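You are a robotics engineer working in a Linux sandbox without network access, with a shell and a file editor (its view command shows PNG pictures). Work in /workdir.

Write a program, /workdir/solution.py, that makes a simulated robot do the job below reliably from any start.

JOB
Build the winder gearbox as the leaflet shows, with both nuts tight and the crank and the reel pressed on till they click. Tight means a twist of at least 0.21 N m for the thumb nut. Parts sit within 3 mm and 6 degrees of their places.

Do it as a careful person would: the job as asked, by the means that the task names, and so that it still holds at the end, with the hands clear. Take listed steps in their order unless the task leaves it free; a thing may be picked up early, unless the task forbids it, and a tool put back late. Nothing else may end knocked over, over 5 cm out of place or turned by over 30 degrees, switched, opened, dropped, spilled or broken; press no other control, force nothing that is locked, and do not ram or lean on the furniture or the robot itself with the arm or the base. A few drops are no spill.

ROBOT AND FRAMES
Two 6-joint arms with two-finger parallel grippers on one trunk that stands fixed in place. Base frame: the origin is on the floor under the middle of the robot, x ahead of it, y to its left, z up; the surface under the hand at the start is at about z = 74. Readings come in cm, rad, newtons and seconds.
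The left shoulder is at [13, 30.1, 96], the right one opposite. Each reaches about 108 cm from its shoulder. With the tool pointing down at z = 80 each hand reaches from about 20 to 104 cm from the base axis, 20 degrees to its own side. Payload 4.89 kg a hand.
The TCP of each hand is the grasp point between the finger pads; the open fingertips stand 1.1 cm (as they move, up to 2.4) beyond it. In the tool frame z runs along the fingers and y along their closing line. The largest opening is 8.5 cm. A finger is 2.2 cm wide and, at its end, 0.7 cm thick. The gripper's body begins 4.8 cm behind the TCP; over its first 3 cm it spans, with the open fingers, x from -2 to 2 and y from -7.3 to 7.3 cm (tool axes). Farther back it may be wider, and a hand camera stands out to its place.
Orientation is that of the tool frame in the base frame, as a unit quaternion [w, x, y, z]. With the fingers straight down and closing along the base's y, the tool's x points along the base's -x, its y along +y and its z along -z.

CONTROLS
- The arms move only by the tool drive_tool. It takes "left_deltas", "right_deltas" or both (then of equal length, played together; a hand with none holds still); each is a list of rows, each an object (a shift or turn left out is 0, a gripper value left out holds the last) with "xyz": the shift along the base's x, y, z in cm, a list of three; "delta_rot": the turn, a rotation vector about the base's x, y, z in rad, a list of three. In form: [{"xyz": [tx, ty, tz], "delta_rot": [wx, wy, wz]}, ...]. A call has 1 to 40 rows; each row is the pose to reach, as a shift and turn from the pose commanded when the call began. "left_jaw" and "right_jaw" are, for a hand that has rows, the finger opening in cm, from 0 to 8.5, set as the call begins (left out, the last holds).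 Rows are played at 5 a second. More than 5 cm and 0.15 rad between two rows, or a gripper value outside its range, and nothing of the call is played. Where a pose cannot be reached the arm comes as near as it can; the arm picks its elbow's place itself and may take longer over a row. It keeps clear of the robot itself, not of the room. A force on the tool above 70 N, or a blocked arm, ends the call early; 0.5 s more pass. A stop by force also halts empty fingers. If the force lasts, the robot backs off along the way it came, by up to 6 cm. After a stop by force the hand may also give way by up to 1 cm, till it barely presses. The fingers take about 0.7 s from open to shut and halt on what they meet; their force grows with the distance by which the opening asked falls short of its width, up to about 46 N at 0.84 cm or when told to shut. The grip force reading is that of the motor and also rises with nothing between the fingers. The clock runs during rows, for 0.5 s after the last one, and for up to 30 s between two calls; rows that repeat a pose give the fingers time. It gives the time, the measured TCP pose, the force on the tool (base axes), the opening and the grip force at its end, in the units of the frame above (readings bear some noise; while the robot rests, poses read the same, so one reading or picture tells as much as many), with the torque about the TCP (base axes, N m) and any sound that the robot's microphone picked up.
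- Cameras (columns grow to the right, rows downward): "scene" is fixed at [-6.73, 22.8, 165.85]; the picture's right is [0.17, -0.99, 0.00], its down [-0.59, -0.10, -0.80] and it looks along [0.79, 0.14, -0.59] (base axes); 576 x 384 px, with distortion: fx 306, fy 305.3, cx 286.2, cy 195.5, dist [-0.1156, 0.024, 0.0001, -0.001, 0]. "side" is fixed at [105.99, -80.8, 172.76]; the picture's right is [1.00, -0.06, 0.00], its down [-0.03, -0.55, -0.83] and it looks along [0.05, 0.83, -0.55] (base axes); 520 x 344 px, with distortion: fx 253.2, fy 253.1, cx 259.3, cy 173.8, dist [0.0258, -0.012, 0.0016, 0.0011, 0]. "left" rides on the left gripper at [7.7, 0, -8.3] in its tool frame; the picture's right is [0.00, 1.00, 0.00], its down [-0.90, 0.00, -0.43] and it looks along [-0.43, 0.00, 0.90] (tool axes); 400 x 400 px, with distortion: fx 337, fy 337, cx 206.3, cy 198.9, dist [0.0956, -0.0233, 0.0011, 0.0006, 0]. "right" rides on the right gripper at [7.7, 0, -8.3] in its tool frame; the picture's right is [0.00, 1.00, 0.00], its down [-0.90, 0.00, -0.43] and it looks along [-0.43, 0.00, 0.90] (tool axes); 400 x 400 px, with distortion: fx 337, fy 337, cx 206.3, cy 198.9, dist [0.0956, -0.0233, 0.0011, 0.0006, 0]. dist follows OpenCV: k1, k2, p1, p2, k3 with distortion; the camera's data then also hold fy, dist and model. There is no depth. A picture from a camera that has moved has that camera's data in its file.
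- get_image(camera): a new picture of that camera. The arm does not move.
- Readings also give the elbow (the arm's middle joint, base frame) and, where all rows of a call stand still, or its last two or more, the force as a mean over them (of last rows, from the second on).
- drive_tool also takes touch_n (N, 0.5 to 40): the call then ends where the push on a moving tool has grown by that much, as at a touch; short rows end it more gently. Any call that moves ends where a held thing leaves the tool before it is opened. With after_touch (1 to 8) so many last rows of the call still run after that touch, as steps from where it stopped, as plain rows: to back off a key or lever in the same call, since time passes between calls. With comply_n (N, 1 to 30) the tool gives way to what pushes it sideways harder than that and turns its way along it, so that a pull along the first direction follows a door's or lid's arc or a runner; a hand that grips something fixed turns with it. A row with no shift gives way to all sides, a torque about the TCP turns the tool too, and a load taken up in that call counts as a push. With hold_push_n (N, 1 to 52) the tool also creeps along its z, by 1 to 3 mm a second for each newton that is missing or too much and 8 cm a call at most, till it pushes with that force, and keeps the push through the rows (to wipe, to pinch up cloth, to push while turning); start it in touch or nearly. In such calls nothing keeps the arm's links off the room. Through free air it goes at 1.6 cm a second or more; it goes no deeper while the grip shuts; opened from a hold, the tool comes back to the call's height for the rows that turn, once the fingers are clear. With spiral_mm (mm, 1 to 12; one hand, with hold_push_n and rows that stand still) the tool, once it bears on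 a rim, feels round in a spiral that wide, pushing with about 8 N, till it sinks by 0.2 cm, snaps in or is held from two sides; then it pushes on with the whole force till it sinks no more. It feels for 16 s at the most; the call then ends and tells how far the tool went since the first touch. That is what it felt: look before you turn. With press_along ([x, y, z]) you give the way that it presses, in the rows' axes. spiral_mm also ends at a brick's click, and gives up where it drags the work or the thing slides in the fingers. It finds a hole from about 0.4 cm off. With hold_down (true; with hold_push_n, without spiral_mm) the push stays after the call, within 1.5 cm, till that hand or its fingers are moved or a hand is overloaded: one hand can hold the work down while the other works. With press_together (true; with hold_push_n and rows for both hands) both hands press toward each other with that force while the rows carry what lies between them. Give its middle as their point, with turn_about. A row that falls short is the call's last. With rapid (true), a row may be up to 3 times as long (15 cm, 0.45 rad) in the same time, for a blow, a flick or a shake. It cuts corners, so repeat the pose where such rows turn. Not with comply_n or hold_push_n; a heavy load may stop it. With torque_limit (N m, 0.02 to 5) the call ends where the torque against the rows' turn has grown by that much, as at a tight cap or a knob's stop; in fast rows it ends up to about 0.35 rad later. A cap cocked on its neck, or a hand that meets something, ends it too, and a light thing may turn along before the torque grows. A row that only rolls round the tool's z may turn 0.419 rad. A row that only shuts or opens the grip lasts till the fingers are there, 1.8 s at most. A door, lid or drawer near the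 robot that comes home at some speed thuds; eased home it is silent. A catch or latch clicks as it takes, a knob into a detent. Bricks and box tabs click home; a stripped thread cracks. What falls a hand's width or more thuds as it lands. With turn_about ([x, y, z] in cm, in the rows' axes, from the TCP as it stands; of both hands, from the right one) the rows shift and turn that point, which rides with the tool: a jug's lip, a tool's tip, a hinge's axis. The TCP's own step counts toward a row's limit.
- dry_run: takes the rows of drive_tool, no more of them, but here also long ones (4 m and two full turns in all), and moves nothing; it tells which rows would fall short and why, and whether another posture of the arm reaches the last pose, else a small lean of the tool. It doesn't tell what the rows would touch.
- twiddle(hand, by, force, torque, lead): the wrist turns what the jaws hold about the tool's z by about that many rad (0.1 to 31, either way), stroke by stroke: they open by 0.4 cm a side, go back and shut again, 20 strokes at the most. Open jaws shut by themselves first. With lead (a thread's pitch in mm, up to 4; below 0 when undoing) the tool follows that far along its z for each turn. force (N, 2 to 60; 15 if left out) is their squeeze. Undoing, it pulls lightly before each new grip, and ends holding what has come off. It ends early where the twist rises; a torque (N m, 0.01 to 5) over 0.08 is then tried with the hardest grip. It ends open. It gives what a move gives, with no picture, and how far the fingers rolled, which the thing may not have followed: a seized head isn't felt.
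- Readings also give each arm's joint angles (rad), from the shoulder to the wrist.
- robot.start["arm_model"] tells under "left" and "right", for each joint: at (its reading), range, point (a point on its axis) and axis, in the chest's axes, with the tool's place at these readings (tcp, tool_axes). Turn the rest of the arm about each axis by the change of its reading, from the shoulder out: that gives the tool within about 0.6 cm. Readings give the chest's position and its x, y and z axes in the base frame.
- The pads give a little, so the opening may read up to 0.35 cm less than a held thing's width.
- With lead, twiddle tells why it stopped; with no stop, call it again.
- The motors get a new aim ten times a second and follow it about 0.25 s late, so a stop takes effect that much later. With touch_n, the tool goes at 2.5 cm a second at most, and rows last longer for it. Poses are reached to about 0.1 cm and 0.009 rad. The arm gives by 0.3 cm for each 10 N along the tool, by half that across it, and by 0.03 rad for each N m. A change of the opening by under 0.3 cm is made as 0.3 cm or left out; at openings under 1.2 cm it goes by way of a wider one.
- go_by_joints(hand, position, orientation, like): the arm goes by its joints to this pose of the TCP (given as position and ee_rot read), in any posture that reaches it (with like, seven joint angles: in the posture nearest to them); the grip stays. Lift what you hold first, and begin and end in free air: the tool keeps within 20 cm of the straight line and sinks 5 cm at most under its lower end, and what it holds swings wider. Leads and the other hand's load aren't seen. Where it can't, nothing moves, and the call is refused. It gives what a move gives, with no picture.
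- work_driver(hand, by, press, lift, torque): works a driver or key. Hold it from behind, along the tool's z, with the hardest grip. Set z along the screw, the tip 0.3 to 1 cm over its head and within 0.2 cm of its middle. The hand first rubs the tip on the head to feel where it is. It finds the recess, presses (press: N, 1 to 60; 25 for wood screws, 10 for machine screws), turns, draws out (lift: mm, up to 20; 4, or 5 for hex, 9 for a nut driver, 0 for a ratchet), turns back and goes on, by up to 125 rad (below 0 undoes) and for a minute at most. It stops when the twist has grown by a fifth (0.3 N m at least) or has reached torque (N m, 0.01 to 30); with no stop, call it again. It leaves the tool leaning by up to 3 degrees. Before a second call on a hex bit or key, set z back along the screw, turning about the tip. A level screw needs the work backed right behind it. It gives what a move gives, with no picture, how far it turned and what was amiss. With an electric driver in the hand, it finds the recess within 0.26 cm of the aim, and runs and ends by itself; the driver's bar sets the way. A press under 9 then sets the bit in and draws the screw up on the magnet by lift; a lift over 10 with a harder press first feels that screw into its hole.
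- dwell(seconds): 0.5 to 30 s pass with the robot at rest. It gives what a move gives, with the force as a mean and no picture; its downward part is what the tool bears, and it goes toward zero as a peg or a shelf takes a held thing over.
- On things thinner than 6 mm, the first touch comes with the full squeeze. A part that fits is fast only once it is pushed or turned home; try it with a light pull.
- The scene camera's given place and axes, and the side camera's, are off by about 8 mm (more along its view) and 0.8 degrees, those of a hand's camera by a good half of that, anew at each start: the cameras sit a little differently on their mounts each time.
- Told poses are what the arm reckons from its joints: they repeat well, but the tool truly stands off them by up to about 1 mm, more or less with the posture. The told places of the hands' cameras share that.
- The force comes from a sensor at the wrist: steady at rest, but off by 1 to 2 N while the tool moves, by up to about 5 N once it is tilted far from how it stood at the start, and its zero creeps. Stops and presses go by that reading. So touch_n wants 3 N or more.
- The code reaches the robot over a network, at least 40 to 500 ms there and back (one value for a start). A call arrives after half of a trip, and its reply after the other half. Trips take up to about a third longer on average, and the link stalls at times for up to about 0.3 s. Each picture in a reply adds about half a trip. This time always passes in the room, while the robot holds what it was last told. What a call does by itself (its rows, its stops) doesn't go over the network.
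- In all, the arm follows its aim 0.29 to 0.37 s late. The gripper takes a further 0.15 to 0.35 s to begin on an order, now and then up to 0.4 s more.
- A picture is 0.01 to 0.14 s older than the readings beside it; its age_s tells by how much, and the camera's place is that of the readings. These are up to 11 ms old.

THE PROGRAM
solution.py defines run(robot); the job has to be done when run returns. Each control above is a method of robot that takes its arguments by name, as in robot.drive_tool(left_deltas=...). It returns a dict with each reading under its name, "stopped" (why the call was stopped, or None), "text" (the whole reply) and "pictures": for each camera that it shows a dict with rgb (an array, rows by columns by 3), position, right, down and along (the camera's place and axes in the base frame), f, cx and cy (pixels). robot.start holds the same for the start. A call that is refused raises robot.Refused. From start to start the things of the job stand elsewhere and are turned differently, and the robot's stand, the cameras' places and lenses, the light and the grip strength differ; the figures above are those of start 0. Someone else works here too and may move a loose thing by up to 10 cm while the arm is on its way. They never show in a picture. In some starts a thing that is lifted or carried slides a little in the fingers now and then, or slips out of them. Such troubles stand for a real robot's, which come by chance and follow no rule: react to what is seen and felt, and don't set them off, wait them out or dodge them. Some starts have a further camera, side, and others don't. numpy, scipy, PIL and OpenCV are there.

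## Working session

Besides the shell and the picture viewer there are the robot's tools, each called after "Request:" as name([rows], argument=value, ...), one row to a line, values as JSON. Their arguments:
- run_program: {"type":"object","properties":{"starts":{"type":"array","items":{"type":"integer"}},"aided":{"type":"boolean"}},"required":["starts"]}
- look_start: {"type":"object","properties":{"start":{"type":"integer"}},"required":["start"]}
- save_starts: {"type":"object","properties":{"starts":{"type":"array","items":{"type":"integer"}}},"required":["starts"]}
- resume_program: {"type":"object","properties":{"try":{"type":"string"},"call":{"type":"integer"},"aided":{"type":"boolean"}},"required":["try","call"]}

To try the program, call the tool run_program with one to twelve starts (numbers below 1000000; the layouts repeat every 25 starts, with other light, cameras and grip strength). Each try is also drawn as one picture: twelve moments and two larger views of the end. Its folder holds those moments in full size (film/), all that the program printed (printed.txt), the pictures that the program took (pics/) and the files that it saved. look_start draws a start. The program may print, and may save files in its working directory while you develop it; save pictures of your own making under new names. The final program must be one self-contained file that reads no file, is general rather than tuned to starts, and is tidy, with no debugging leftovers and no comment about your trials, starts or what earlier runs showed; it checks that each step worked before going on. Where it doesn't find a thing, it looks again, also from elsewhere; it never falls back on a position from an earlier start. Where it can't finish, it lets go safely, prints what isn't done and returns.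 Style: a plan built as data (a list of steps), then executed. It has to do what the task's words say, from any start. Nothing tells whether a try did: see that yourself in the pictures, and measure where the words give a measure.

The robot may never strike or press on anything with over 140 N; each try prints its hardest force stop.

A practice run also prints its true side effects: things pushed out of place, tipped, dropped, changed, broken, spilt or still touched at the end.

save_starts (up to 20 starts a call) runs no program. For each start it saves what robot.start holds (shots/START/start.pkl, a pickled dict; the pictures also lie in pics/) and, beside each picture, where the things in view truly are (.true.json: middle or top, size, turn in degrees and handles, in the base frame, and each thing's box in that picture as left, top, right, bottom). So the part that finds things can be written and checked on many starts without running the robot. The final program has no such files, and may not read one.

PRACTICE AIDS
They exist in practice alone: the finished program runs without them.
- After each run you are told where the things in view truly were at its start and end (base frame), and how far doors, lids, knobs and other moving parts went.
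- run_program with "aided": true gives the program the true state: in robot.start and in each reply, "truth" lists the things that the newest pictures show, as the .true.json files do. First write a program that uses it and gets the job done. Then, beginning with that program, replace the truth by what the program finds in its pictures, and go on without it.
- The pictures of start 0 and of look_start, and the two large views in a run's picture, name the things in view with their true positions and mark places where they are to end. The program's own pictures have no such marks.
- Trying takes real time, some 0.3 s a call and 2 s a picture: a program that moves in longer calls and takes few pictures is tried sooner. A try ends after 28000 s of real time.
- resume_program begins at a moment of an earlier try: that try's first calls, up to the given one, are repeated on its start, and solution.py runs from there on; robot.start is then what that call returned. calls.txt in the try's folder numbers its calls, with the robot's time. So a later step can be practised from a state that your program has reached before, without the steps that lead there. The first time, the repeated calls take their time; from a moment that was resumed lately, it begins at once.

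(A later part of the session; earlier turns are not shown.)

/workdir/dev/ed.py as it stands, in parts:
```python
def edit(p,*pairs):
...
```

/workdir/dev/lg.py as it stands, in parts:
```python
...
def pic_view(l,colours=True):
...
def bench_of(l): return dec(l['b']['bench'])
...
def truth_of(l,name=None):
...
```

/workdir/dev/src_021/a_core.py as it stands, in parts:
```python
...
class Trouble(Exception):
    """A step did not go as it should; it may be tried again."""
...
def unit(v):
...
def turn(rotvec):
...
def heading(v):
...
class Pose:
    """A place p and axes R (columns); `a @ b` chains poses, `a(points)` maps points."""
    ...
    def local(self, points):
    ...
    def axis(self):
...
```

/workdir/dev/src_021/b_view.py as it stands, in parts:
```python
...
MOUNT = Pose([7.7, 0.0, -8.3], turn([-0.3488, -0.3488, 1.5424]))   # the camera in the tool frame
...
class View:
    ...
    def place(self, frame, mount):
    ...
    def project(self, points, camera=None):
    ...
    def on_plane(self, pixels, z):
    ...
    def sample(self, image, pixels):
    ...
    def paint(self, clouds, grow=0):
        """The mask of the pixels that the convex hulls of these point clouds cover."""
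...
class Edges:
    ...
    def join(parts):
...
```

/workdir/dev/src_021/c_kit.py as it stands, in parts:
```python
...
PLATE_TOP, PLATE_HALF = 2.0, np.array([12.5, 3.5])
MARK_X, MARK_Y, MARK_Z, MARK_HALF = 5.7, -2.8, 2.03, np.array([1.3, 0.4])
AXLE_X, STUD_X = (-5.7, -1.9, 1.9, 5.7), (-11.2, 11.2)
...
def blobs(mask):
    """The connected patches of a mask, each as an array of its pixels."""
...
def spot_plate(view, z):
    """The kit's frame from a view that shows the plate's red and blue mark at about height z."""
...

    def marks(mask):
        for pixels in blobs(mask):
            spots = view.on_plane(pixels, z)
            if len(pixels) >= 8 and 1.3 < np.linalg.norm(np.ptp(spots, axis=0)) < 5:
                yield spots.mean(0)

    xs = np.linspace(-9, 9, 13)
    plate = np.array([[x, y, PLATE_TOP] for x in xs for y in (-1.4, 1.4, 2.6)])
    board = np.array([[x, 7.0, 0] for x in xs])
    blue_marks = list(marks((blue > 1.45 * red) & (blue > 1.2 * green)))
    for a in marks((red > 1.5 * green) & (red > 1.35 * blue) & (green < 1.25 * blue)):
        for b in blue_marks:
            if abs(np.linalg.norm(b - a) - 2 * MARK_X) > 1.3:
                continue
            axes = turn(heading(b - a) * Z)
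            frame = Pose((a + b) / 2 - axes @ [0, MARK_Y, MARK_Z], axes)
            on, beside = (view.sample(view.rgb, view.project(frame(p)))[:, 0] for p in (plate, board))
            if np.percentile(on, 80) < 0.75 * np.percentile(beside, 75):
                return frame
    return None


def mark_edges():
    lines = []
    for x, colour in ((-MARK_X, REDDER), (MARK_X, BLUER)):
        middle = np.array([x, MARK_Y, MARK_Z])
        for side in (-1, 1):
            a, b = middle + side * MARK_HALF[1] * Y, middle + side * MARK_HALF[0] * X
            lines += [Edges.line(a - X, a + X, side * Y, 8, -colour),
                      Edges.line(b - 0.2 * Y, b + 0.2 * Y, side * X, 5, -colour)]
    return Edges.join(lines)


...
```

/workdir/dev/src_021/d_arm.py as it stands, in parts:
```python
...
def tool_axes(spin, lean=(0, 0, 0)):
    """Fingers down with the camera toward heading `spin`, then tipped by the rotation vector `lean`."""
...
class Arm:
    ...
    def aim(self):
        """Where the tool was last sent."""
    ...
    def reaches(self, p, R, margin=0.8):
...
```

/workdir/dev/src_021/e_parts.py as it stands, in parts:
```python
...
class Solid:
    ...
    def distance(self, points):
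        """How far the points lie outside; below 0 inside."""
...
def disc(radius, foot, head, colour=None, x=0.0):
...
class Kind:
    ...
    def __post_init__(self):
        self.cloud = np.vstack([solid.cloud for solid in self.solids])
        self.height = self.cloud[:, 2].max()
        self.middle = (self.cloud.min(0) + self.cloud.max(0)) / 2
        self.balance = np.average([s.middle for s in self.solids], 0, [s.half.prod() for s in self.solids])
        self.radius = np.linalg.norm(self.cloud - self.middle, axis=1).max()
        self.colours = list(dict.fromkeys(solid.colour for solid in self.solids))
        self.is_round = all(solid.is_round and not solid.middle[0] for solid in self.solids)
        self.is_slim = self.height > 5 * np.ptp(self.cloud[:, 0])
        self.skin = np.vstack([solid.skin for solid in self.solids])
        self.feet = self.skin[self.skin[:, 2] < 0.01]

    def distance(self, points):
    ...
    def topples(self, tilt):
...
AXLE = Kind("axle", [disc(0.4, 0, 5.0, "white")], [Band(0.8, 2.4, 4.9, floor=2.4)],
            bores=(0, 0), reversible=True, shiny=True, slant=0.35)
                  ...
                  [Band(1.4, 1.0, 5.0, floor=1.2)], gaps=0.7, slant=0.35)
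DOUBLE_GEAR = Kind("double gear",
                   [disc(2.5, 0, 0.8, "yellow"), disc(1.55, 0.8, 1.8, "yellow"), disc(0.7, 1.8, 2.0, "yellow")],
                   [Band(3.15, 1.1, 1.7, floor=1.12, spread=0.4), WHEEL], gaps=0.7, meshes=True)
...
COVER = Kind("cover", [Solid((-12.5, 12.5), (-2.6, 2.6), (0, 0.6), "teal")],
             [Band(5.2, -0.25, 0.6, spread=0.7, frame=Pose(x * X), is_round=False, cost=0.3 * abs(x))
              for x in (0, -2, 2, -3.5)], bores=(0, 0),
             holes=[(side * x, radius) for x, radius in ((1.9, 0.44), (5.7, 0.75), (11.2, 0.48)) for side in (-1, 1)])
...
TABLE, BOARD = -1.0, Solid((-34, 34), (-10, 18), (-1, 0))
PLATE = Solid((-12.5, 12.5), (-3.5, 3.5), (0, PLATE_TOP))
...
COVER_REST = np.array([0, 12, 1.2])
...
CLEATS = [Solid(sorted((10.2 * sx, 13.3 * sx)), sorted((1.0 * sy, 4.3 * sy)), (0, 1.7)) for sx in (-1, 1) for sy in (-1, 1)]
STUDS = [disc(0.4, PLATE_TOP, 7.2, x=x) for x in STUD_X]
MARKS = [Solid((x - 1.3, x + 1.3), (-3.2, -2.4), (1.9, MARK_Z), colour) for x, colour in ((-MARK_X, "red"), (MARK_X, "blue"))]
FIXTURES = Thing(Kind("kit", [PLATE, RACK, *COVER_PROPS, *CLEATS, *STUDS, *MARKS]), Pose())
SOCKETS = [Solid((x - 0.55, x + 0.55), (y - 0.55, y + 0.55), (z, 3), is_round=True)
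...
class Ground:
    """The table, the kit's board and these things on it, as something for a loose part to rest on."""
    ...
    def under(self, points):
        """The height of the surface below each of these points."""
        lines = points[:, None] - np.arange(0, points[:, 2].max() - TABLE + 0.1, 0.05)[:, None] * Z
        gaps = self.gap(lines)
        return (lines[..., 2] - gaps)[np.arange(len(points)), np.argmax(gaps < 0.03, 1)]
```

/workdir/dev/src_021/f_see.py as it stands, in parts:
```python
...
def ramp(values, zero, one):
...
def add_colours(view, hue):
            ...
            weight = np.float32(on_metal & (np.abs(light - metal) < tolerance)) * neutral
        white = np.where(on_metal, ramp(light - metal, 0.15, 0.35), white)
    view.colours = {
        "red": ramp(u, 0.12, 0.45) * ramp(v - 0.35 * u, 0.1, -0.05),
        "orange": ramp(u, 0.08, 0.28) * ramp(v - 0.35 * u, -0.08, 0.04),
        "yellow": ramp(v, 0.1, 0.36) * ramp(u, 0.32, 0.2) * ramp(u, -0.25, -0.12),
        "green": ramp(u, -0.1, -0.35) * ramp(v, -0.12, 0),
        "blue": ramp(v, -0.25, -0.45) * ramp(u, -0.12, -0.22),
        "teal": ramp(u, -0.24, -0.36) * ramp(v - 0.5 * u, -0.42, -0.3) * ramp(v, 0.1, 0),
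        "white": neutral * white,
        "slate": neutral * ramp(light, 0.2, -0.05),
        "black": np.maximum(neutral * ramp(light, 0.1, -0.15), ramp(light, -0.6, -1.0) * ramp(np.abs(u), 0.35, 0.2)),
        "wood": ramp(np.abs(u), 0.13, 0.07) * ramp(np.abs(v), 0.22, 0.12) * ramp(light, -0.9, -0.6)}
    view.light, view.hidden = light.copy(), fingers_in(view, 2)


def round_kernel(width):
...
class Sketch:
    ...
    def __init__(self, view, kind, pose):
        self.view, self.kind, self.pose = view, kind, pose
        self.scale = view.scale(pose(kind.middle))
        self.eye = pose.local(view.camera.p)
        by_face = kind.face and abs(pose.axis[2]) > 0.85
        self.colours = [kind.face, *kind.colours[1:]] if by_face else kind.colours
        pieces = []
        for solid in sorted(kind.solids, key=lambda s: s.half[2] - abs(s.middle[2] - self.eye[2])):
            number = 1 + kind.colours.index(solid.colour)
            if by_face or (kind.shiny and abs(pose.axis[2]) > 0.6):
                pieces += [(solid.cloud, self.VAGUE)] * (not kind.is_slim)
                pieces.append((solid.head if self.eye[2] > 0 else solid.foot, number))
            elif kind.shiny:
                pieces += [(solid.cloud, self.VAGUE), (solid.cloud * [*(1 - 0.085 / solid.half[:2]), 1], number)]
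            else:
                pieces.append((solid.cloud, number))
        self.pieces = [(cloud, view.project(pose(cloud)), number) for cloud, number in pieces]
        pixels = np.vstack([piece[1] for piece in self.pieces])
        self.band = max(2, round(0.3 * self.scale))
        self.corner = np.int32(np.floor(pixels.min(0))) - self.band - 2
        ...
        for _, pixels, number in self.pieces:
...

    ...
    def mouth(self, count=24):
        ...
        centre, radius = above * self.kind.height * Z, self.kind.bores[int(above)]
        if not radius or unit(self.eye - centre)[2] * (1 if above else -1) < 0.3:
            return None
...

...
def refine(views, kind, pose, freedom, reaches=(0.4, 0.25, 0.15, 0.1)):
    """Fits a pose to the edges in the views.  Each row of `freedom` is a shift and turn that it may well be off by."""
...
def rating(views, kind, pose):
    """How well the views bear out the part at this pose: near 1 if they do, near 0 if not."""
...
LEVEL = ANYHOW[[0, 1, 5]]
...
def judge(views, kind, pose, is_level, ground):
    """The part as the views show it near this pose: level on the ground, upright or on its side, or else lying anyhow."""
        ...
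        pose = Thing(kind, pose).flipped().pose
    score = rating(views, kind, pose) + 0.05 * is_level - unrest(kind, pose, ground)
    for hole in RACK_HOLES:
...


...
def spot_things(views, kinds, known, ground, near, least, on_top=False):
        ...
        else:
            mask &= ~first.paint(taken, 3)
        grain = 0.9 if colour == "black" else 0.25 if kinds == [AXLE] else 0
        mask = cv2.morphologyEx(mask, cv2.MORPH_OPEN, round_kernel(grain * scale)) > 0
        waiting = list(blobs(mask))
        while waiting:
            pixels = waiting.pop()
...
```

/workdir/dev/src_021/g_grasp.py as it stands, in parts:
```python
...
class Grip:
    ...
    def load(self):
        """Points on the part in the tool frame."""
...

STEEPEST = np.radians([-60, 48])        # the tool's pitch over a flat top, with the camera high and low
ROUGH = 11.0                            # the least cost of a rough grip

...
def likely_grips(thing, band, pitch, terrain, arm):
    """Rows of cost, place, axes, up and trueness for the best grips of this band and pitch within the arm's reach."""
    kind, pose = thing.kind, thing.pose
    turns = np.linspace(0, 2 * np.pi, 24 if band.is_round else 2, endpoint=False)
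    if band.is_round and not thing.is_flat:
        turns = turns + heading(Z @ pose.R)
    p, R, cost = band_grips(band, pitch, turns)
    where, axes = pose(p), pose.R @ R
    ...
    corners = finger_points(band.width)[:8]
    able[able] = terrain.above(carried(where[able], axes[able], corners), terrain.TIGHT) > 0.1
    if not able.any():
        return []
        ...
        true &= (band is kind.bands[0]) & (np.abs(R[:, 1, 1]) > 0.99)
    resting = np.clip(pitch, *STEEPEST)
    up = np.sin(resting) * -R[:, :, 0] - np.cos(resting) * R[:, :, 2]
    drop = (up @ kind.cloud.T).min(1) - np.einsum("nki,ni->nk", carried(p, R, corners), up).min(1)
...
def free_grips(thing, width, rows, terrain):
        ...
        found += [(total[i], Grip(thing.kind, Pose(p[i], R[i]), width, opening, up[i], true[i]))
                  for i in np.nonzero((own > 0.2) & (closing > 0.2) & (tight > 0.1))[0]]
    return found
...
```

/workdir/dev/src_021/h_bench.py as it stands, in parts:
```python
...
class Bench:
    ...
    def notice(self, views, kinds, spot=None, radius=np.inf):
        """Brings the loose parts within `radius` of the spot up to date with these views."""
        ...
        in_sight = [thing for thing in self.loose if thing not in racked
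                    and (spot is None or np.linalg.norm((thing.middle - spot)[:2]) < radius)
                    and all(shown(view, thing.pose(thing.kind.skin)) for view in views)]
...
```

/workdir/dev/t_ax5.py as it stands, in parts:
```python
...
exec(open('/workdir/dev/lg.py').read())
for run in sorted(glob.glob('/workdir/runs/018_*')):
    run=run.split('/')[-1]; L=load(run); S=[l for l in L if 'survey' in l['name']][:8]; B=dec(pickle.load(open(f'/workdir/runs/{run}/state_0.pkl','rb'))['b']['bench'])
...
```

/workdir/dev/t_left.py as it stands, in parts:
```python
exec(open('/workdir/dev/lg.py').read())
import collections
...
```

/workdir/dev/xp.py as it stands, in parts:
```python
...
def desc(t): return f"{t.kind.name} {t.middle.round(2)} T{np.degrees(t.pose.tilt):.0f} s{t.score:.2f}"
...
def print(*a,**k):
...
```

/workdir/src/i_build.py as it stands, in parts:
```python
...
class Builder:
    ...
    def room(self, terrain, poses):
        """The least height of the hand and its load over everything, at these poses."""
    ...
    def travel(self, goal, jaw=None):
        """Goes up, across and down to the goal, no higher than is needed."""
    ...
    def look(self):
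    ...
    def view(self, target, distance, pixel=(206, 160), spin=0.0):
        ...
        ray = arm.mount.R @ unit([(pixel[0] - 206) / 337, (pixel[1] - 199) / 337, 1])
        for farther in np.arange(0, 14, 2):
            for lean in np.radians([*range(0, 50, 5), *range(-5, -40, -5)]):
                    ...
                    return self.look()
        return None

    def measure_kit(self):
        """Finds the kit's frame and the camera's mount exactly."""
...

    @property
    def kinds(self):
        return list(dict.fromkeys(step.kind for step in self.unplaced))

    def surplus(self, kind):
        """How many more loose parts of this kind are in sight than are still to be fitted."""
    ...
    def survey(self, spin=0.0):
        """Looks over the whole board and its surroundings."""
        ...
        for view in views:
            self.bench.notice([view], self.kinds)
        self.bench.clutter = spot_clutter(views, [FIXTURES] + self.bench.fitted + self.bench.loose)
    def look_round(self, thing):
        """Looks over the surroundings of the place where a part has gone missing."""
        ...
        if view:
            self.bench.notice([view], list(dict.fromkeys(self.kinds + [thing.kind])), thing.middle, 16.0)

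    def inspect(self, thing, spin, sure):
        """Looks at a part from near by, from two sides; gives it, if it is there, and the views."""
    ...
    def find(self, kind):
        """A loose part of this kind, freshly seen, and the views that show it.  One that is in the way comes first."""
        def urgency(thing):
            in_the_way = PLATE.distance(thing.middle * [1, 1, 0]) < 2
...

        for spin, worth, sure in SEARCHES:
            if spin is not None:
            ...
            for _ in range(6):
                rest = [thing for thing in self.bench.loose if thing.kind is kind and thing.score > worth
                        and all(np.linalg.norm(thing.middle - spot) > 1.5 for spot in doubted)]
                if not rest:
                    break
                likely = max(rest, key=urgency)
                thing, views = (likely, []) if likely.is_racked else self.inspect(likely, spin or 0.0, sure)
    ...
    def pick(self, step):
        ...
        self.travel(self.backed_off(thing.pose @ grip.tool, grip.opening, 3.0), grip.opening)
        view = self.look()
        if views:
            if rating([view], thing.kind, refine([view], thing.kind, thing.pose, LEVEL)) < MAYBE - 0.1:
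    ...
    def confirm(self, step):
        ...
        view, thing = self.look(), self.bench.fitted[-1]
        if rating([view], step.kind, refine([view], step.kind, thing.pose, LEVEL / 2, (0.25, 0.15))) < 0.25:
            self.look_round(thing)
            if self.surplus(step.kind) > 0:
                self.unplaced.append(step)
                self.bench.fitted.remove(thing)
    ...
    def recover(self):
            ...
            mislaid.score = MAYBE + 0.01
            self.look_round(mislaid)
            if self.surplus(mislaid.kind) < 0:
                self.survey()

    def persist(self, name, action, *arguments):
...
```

View /workdir/dev/a.png

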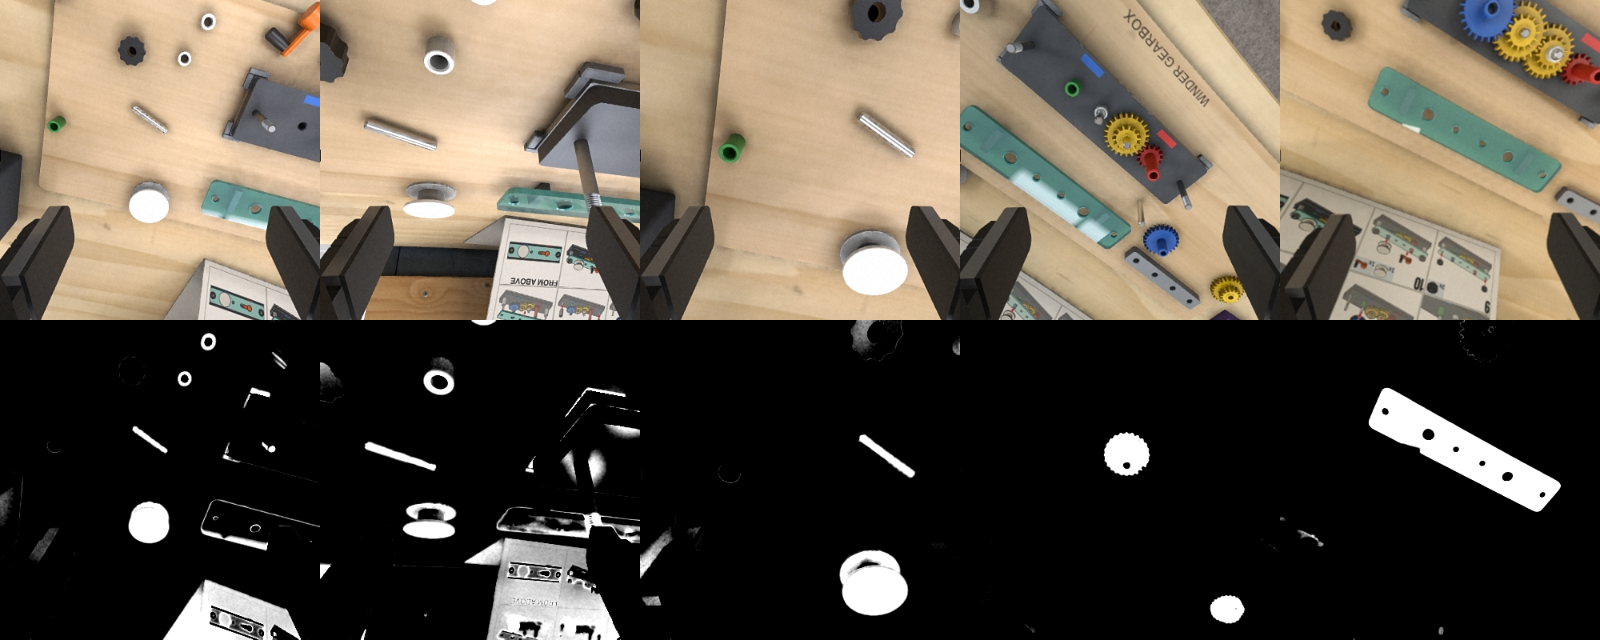

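```bash
cd /workdir; python3 - <<'EOF'
exec(open('dev/ed.py').read())
edit('src/c_kit.py',(('    def marks(mask):','def mark_edges'),'''    def marks(mask):
        patches = (view.on_plane(pixels, z) for pixels in blobs(mask) if len(pixels) >= 8)
        return [spots for spots in patches if 1.3 < np.linalg.norm(np.ptp(spots, axis=0)) < 5]

    xs = np.linspace(-9, 9, 13)
    plate = np.array([[x, y, PLATE_TOP] for x in xs for y in (-1.4, 1.4, 2.6)])
    board = np.array([[x, 7.0, 0] for x in xs])
    blue_marks, found = marks((blue > 1.45 * red) & (blue > 1.2 * green)), []
    for a in marks((red > 1.5 * green) & (red > 1.35 * blue) & (green < 1.25 * blue)):
        for b in blue_marks:
            between = b.mean(0) - a.mean(0)
            axes = turn(heading(between) * Z)
            frame = Pose(a.mean(0) + between / 2 - axes @ [0, MARK_Y, MARK_Z], axes)
            on, beside = (view.sample(view.rgb, view.project(frame(p)))[:, 0] for p in (plate, board))
            darkness = np.percentile(on, 80) / (np.percentile(beside, 75) + 1)
            misfit, breadth = abs(np.linalg.norm(between) - 2 * MARK_X), sum(np.std(m @ axes[:, 1]) for m in (a, b))
            if misfit < 1.3 and darkness < 0.75 and breadth < 0.95:
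                found.append((darkness + breadth + 0.2 * misfit, frame))
    return min(found, key=lambda row: row[0])[1] if found else None


'''))
edit('src/e_parts.py',
("np.arange(0, points[:, 2].max() - TABLE + 0.1, 0.05)","np.arange(0, max(points[:, 2].max() - TABLE, 0) + 0.1, 0.05)"),
("        self.is_slim = self.height > 5 * np.ptp(self.cloud[:, 0])\n","        self.is_slim = self.height > 5 * np.ptp(self.cloud[:, 0])\n        self.clearance = 0.0 if self.is_slim else 0.1       # kept under the finger tips as they take it\n"),
("STUDS = [disc(0.4, PLATE_TOP, 7.2, x=x) for x in STUD_X]\n","STUDS = [disc(0.4, PLATE_TOP, 7.2, x=x) for x in STUD_X]\nSHAFTS = STUDS + [disc(0.4, 0.8, 5.8, x=x) for x in AXLE_X]\n"))
edit('src/g_grasp.py',
("terrain.TIGHT) > 0.1\n","terrain.TIGHT) > kind.clearance\n"),
("(closing > 0.2) & (tight > 0.1))[0]]","(closing > 0.2) & (tight > thing.kind.clearance))[0]]"),
("    resting = np.clip(pitch, *STEEPEST)\n",""),
("    kind, pose = thing.kind, thing.pose\n    turns","    kind, pose = thing.kind, thing.pose\n    resting = np.clip(pitch, *np.radians((-70, 50) if kind.is_slim else (-60, 48)))     # the steepest over a flat top\n    if kind.topples(abs(resting - pitch)):\n        return []\n    turns"),
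("STEEPEST = np.radians([-60, 48])        # the tool's pitch over a flat top, with the camera high and low\nROUGH = 11.0                            #","ROUGH = 11.0        #"))
edit('src/f_see.py',
('''"teal": ramp(u, -0.24, -0.36)''','''"teal": ramp(u, -0.2, -0.3)'''),
('''        self.pieces = [(cloud, view''','''        shafts = [shaft for shaft in SHAFTS if kind.bores[1] and pose.axis[2] > 0.98 and shaft.distance(pose.p) < -0.1]
        for shaft in shafts:
            if shaft.head[0, 2] > pose.p[2] + kind.height:
                pieces.append((np.vstack([pose.local(shaft.head), shaft.head * [1, 1, 0] - shaft.middle * X
                                          + kind.height * Z]), self.VAGUE))
                self.is_plugged = True
        self.pieces = [(cloud, view'''),
("        self.eye = pose.local(view.camera.p)\n","        self.eye, self.is_plugged = pose.local(view.camera.p), False\n"),
("        if not radius or unit(","        if not radius or self.is_plugged or unit("),
("+ 0.05 * is_level - unrest","+ (0.1 if kind is COVER else 0.05) * is_level - unrest"),
('''            mask &= ~first.paint(taken, 3)
''','''            mask &= ~first.paint(taken, 3)
        if colour == "white":
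            cover = np.uint8(first.paint([thing.pose(COVER.skin) for thing in known if thing.kind is COVER]))
            mask &= 1 - cv2.morphologyEx(cover, cv2.MORPH_GRADIENT, round_kernel(0.5 * scale))
'''))
edit('src/f_see.py',(('        shafts = [shaft for','        self.pieces = [(cloud, view'),'''        for shaft in SHAFTS if kind.bores[1] and pose.axis[2] > 0.98 else ():
            tip = shaft.head[0, 2] - pose.p[2]
            if shaft.distance(pose.p) < -0.1 and tip > kind.height:
                pieces.append((disc(0.42, kind.height, tip).cloud, self.VAGUE))
                self.is_plugged = True
'''))
edit('src/h_bench.py',("                    and (spot is None or","                    and (thing.kind is not COVER or len(views) > 1 or COVER in self.strays)\n                    and (spot is None or"))
edit('src/i_build.py',
(('        for farther in np.arange(0, 14, 2):','        return None\n\n    def measure_kit'),'''        ways = [(farther, lean) for farther in range(0, 14, 2) for lean in np.radians(np.arange(-35, 50, 5))]
        for farther, lean in sorted(ways, key=lambda way: way[0] + 25 * way[1] ** 2):
            R = tool_axes(heading(-outward) + spin, lean * np.cross(outward, Z))
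            pose = Pose(target - R @ (arm.mount.p + (distance + farther) * ray), R)
            if arm.reaches(pose.p, R, 1.5) and self.room(terrain, [pose]) > 2:
                self.travel(pose, 8.5)
                return self.look()
'''),
(('        def urgency(thing):','        for spin, worth'),'''        def promise(thing):
            return min(thing.score, 0.75) + 0.2 * (PLATE.distance(thing.middle * [1, 1, 0]) < 2)

'''),
("thing.kind is kind and thing.score > worth\n","thing.kind is kind and promise(thing) > worth\n"),
("max(rest, key=urgency)","max(rest, key=lambda thing: promise(thing) - 0.001 * np.linalg.norm(thing.middle - self.arm.aim.p))"),
('''        view = self.look()
        if step.kind is not AXLE and has_slid''','''        if not self.is_holding:
            raise Trouble(f"the {step.kind.name} has slipped out of the fingers")
        view = self.look()
        if step.kind is not AXLE and has_slid'''),
(('''        if rating([view], step.kind, refine''','''                self.unplaced.append(step)'''),'''        if rating([view], step.kind, refine([view], step.kind, thing.pose, LEVEL / 2, (0.25, 0.15))) < 0.2:
            self.search(thing, 1)
            if self.surplus(step.kind) > 0:
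'''),
('''            self.look_round(mislaid)
            if self.surplus(mislaid.kind) < 0:
                self.survey()
''','''            self.search(mislaid, 0)
'''),
('''    def inspect(self, thing''','''    def search(self, thing, surplus):
        """Looks for a missing part round its place, and then all over, unless this surplus of its kind is in sight."""
        self.look_round(thing)
        if self.surplus(thing.kind) < surplus:
            self.survey()

    def inspect(self, thing'''),
("        return list(dict.fromkeys(step.kind for step in self.unplaced))\n","        return list(dict.fromkeys([step.kind for step in self.unplaced] + [thing.kind for thing in self.bench.fitted[-1:]]))\n"),
("list(dict.fromkeys(self.kinds + [thing.kind]))","self.kinds"),
('''    @property
    def kinds(self):
''','''    @property
    def kinds(self):
        """The kinds to look out for: of the parts still to be fitted, and of the last one fitted."""
'''))
EOF
cat > dev/t_a.py <<'EOF'
exec(open('/workdir/dev/lg.py').read())
if 'plate' in sys.argv:
  out=[]
  for run in sorted(glob.glob('/workdir/runs/0[12][18]_*')):
    L=load(run.split('/')[-1]); c=[t for l in L[:8] for t in l['truth'] if t['name']=='gearbox base'][0]['centre']; row=[]
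    for l in [l for l in L[:6] if not l['b']]+[l for l in L[:8] if 'measure' in l['name']][:1]:
        v=pic_view(l,False); v.place(Pose(),MOUNT); f=spot_plate(v,77.); row.append(f and f"{np.linalg.norm((f.p-c)[:2]):.1f}/{np.degrees(heading(f.R[:,0])):.0f}")
    out.append(run.split('start')[1]+str(row).replace("'",''))
  print(*out)
else:
  out=[]
  for run in sorted(glob.glob('/workdir/runs/018_*'))+['021_start117']:
    L=load(run.split('/')[-1]); S=[l for l in L if 'inspect' in l['name'] and l['step']==(13 if '018' in run else 17)]
    S=S[2:4] if '021' in run else S[:2]
    if S: V=[pic_view(l) for l in S]; G=Ground([]); out.append('/'.join(f"{judge(V,COVER,Pose(COVER_REST),lv,G).score:.2f}" for lv in(1,0)))
  print('cover level/free',*out)
  L=load('021_start109'); l=L[45]; B=bench_of(l); B.strays.add(DOUBLE_GEAR); B.notice([pic_view(l)],[DOUBLE_GEAR],np.zeros(3),16); print([desc(t) for t in B.loose if t.kind is DOUBLE_GEAR],truth_of(l,'double gear')[0][1:3])
EOF
python3 dev/t_a.py plate & python3 dev/t_a.py; wait; python3 dev/t_ax2.py | grep cover; python3 dev/t_left.py '018*' | cut -c1-60 | tr '\n' ';'
```

```text
cover level/free 0.88/0.84 0.89/0.84 0.95/0.87 0.86/0.81 0.90/0.84 0.90/0.84 0.93/0.84 0.90/0.84 0.87/0.83 0.92/0.85 0.87/0.83
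['double gear [-31.9   7.9   1. ] T0 s0.92', 'double gear [-40.51  21.91   0.  ] T0 s0.63', 'double gear [-0.84 -1.47  6.38] T153 s0.55'] (array([-1.9 ,  0.09,  3.03]), 0)
2 cover [4.53 9.37 1.21] 6 0.9s ['e0.26/0.3 T12 s0.68']
4 cover [0.28 7.63 1.89] 5 1.0s ['e0.22/0.2 T8 s0.80']
9 cover [ 7.52 10.83  1.59] 4 0.8s ['e0.26/0.3 T4 s0.81']
11 cover [4.33 6.31 1.98] 6 0.8s ['e0.10/0.1 T8 s0.85']
17 cover [2.52 7.08 1.21] 12 0.8s ['e0.15/0.2 T6 s0.79']
0 axle 12 at seat [0.43 0.51 0.6 ]  .8 up [-0.01  0.09]  2 u;1 axle 12 at seat [0.31 0.45 0.61]  .8 up [0.01 0.05]  2 up ;2 axle 12 at seat [0.27 0.38 0.5 ]  .8 up [-0.01  0.02]  2 u;3 axle 11 at seat [0.36 0.4  0.43]  .8 up [-0.01  0.02]  2 u;4 axle 11 at seat [0.57 0.81 0.82]  .8 up [0.63 0.68]  2 up ;5 axle 11 at seat [0.01 0.8  0.82]  .8 up [0.32 0.41]  2 up ;6 axle 10 at seat [0.85 0.85 0.86]  .8 up [0.63 0.66]  2 up ;7 axle 10 at seat [0.76 0.76 0.77]  .8 up [0.67 0.69]  2 up ;8 crank gear 10 at seat [0.54 0.56 0.58]  .8 up [0.34 0.4 ] ;9 short spacer 10 at seat [0.26 0.3  0.38]  .8 up [0.03 0.15;10 long spacer 10 at seat [0.59 0.59 0.61]  .8 up [0.59 0.67;11 double gear 10 at seat [0.62 0.65 0.68]  .8 up [0.32 0.41;12 double gear 10 at seat [0.67 0.68 0.69]  .8 up [0.42 0.45;13 short spacer 10 at seat [0.64 0.65 0.67]  .8 up [0.52 0.5;14 reel gear 10 at seat [0.36 0.38 0.39]  .8 up [0.22 0.31] ;15 pillar 10 at seat [0.37 0.39 0.41]  .8 up [0.21 0.37]  2 ;16 pillar 10 at seat [0.7  0.71 0.77]  .8 up [0.62 0.66]  2 ;18 cover 10 at seat [0.59 0.69 0.72]  .8 up [0.54 0.56]  2 u;Traceback (most recent call last):
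  File "/workdir/dev/t_a.py", line 6, in <module>
    for l in [l for l in L[:6] if not l['b']]+[l for l in L[:8] if 'measure' in l['name']][:1]:
                                      ~^^^^^
KeyError: 'b'
```

```bash
cd /workdir; wc -l src/*.py dev/*.py
```

```text
    98 src/a_core.py
   149 src/b_view.py
   124 src/c_kit.py
   150 src/d_arm.py
   202 src/e_parts.py
   401 src/f_see.py
   197 src/g_grasp.py
    51 src/h_bench.py
   502 src/i_build.py
    17 src/z_run.py
    51 dev/ba.py
    46 dev/bot1.py
    10 dev/cl.py
    11 dev/crops.py
     7 dev/ed.py
     6 dev/env.py
    20 dev/ex1.py
    27 dev/ex2.py
    35 dev/ex3.py
    19 dev/fing.py
    40 dev/fing2.py
    22 dev/kin.py
    18 dev/lg.py
    47 dev/lib0.py
    27 dev/m1.py
    13 dev/m2.py
    13 dev/m3.py
    17 dev/m4.py
    13 dev/m5.py
    16 dev/m6.py
    25 dev/m7.py
    15 dev/m8.py
    18 dev/mont.py
    30 dev/off.py
     8 dev/ov.py
    10 dev/t1.py
    17 dev/t_a.py
     9 dev/t_ax.py
     9 dev/t_ax2.py
    12 dev/t_ax3.py
     6 dev/t_ax4.py
     8 dev/t_ax5.py
    16 dev/t_cal.py
     7 dev/t_cal2.py
    32 dev/t_col.py
     5 dev/t_cr.py
    17 dev/t_g2.py
    13 dev/t_grasp.py
    13 dev/t_hand.py
    21 dev/t_ins.py
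    15 dev/t_left.py
    19 dev/t_low.py
    11 dev/t_moved.py
    15 dev/t_rec.py
     8 dev/t_slip.py
    27 dev/t_sur.py
    10 dev/t_teal.py
    11 dev/t_teal2.py
    29 dev/tune.py
   127 dev/xp.py
  2912 total
```

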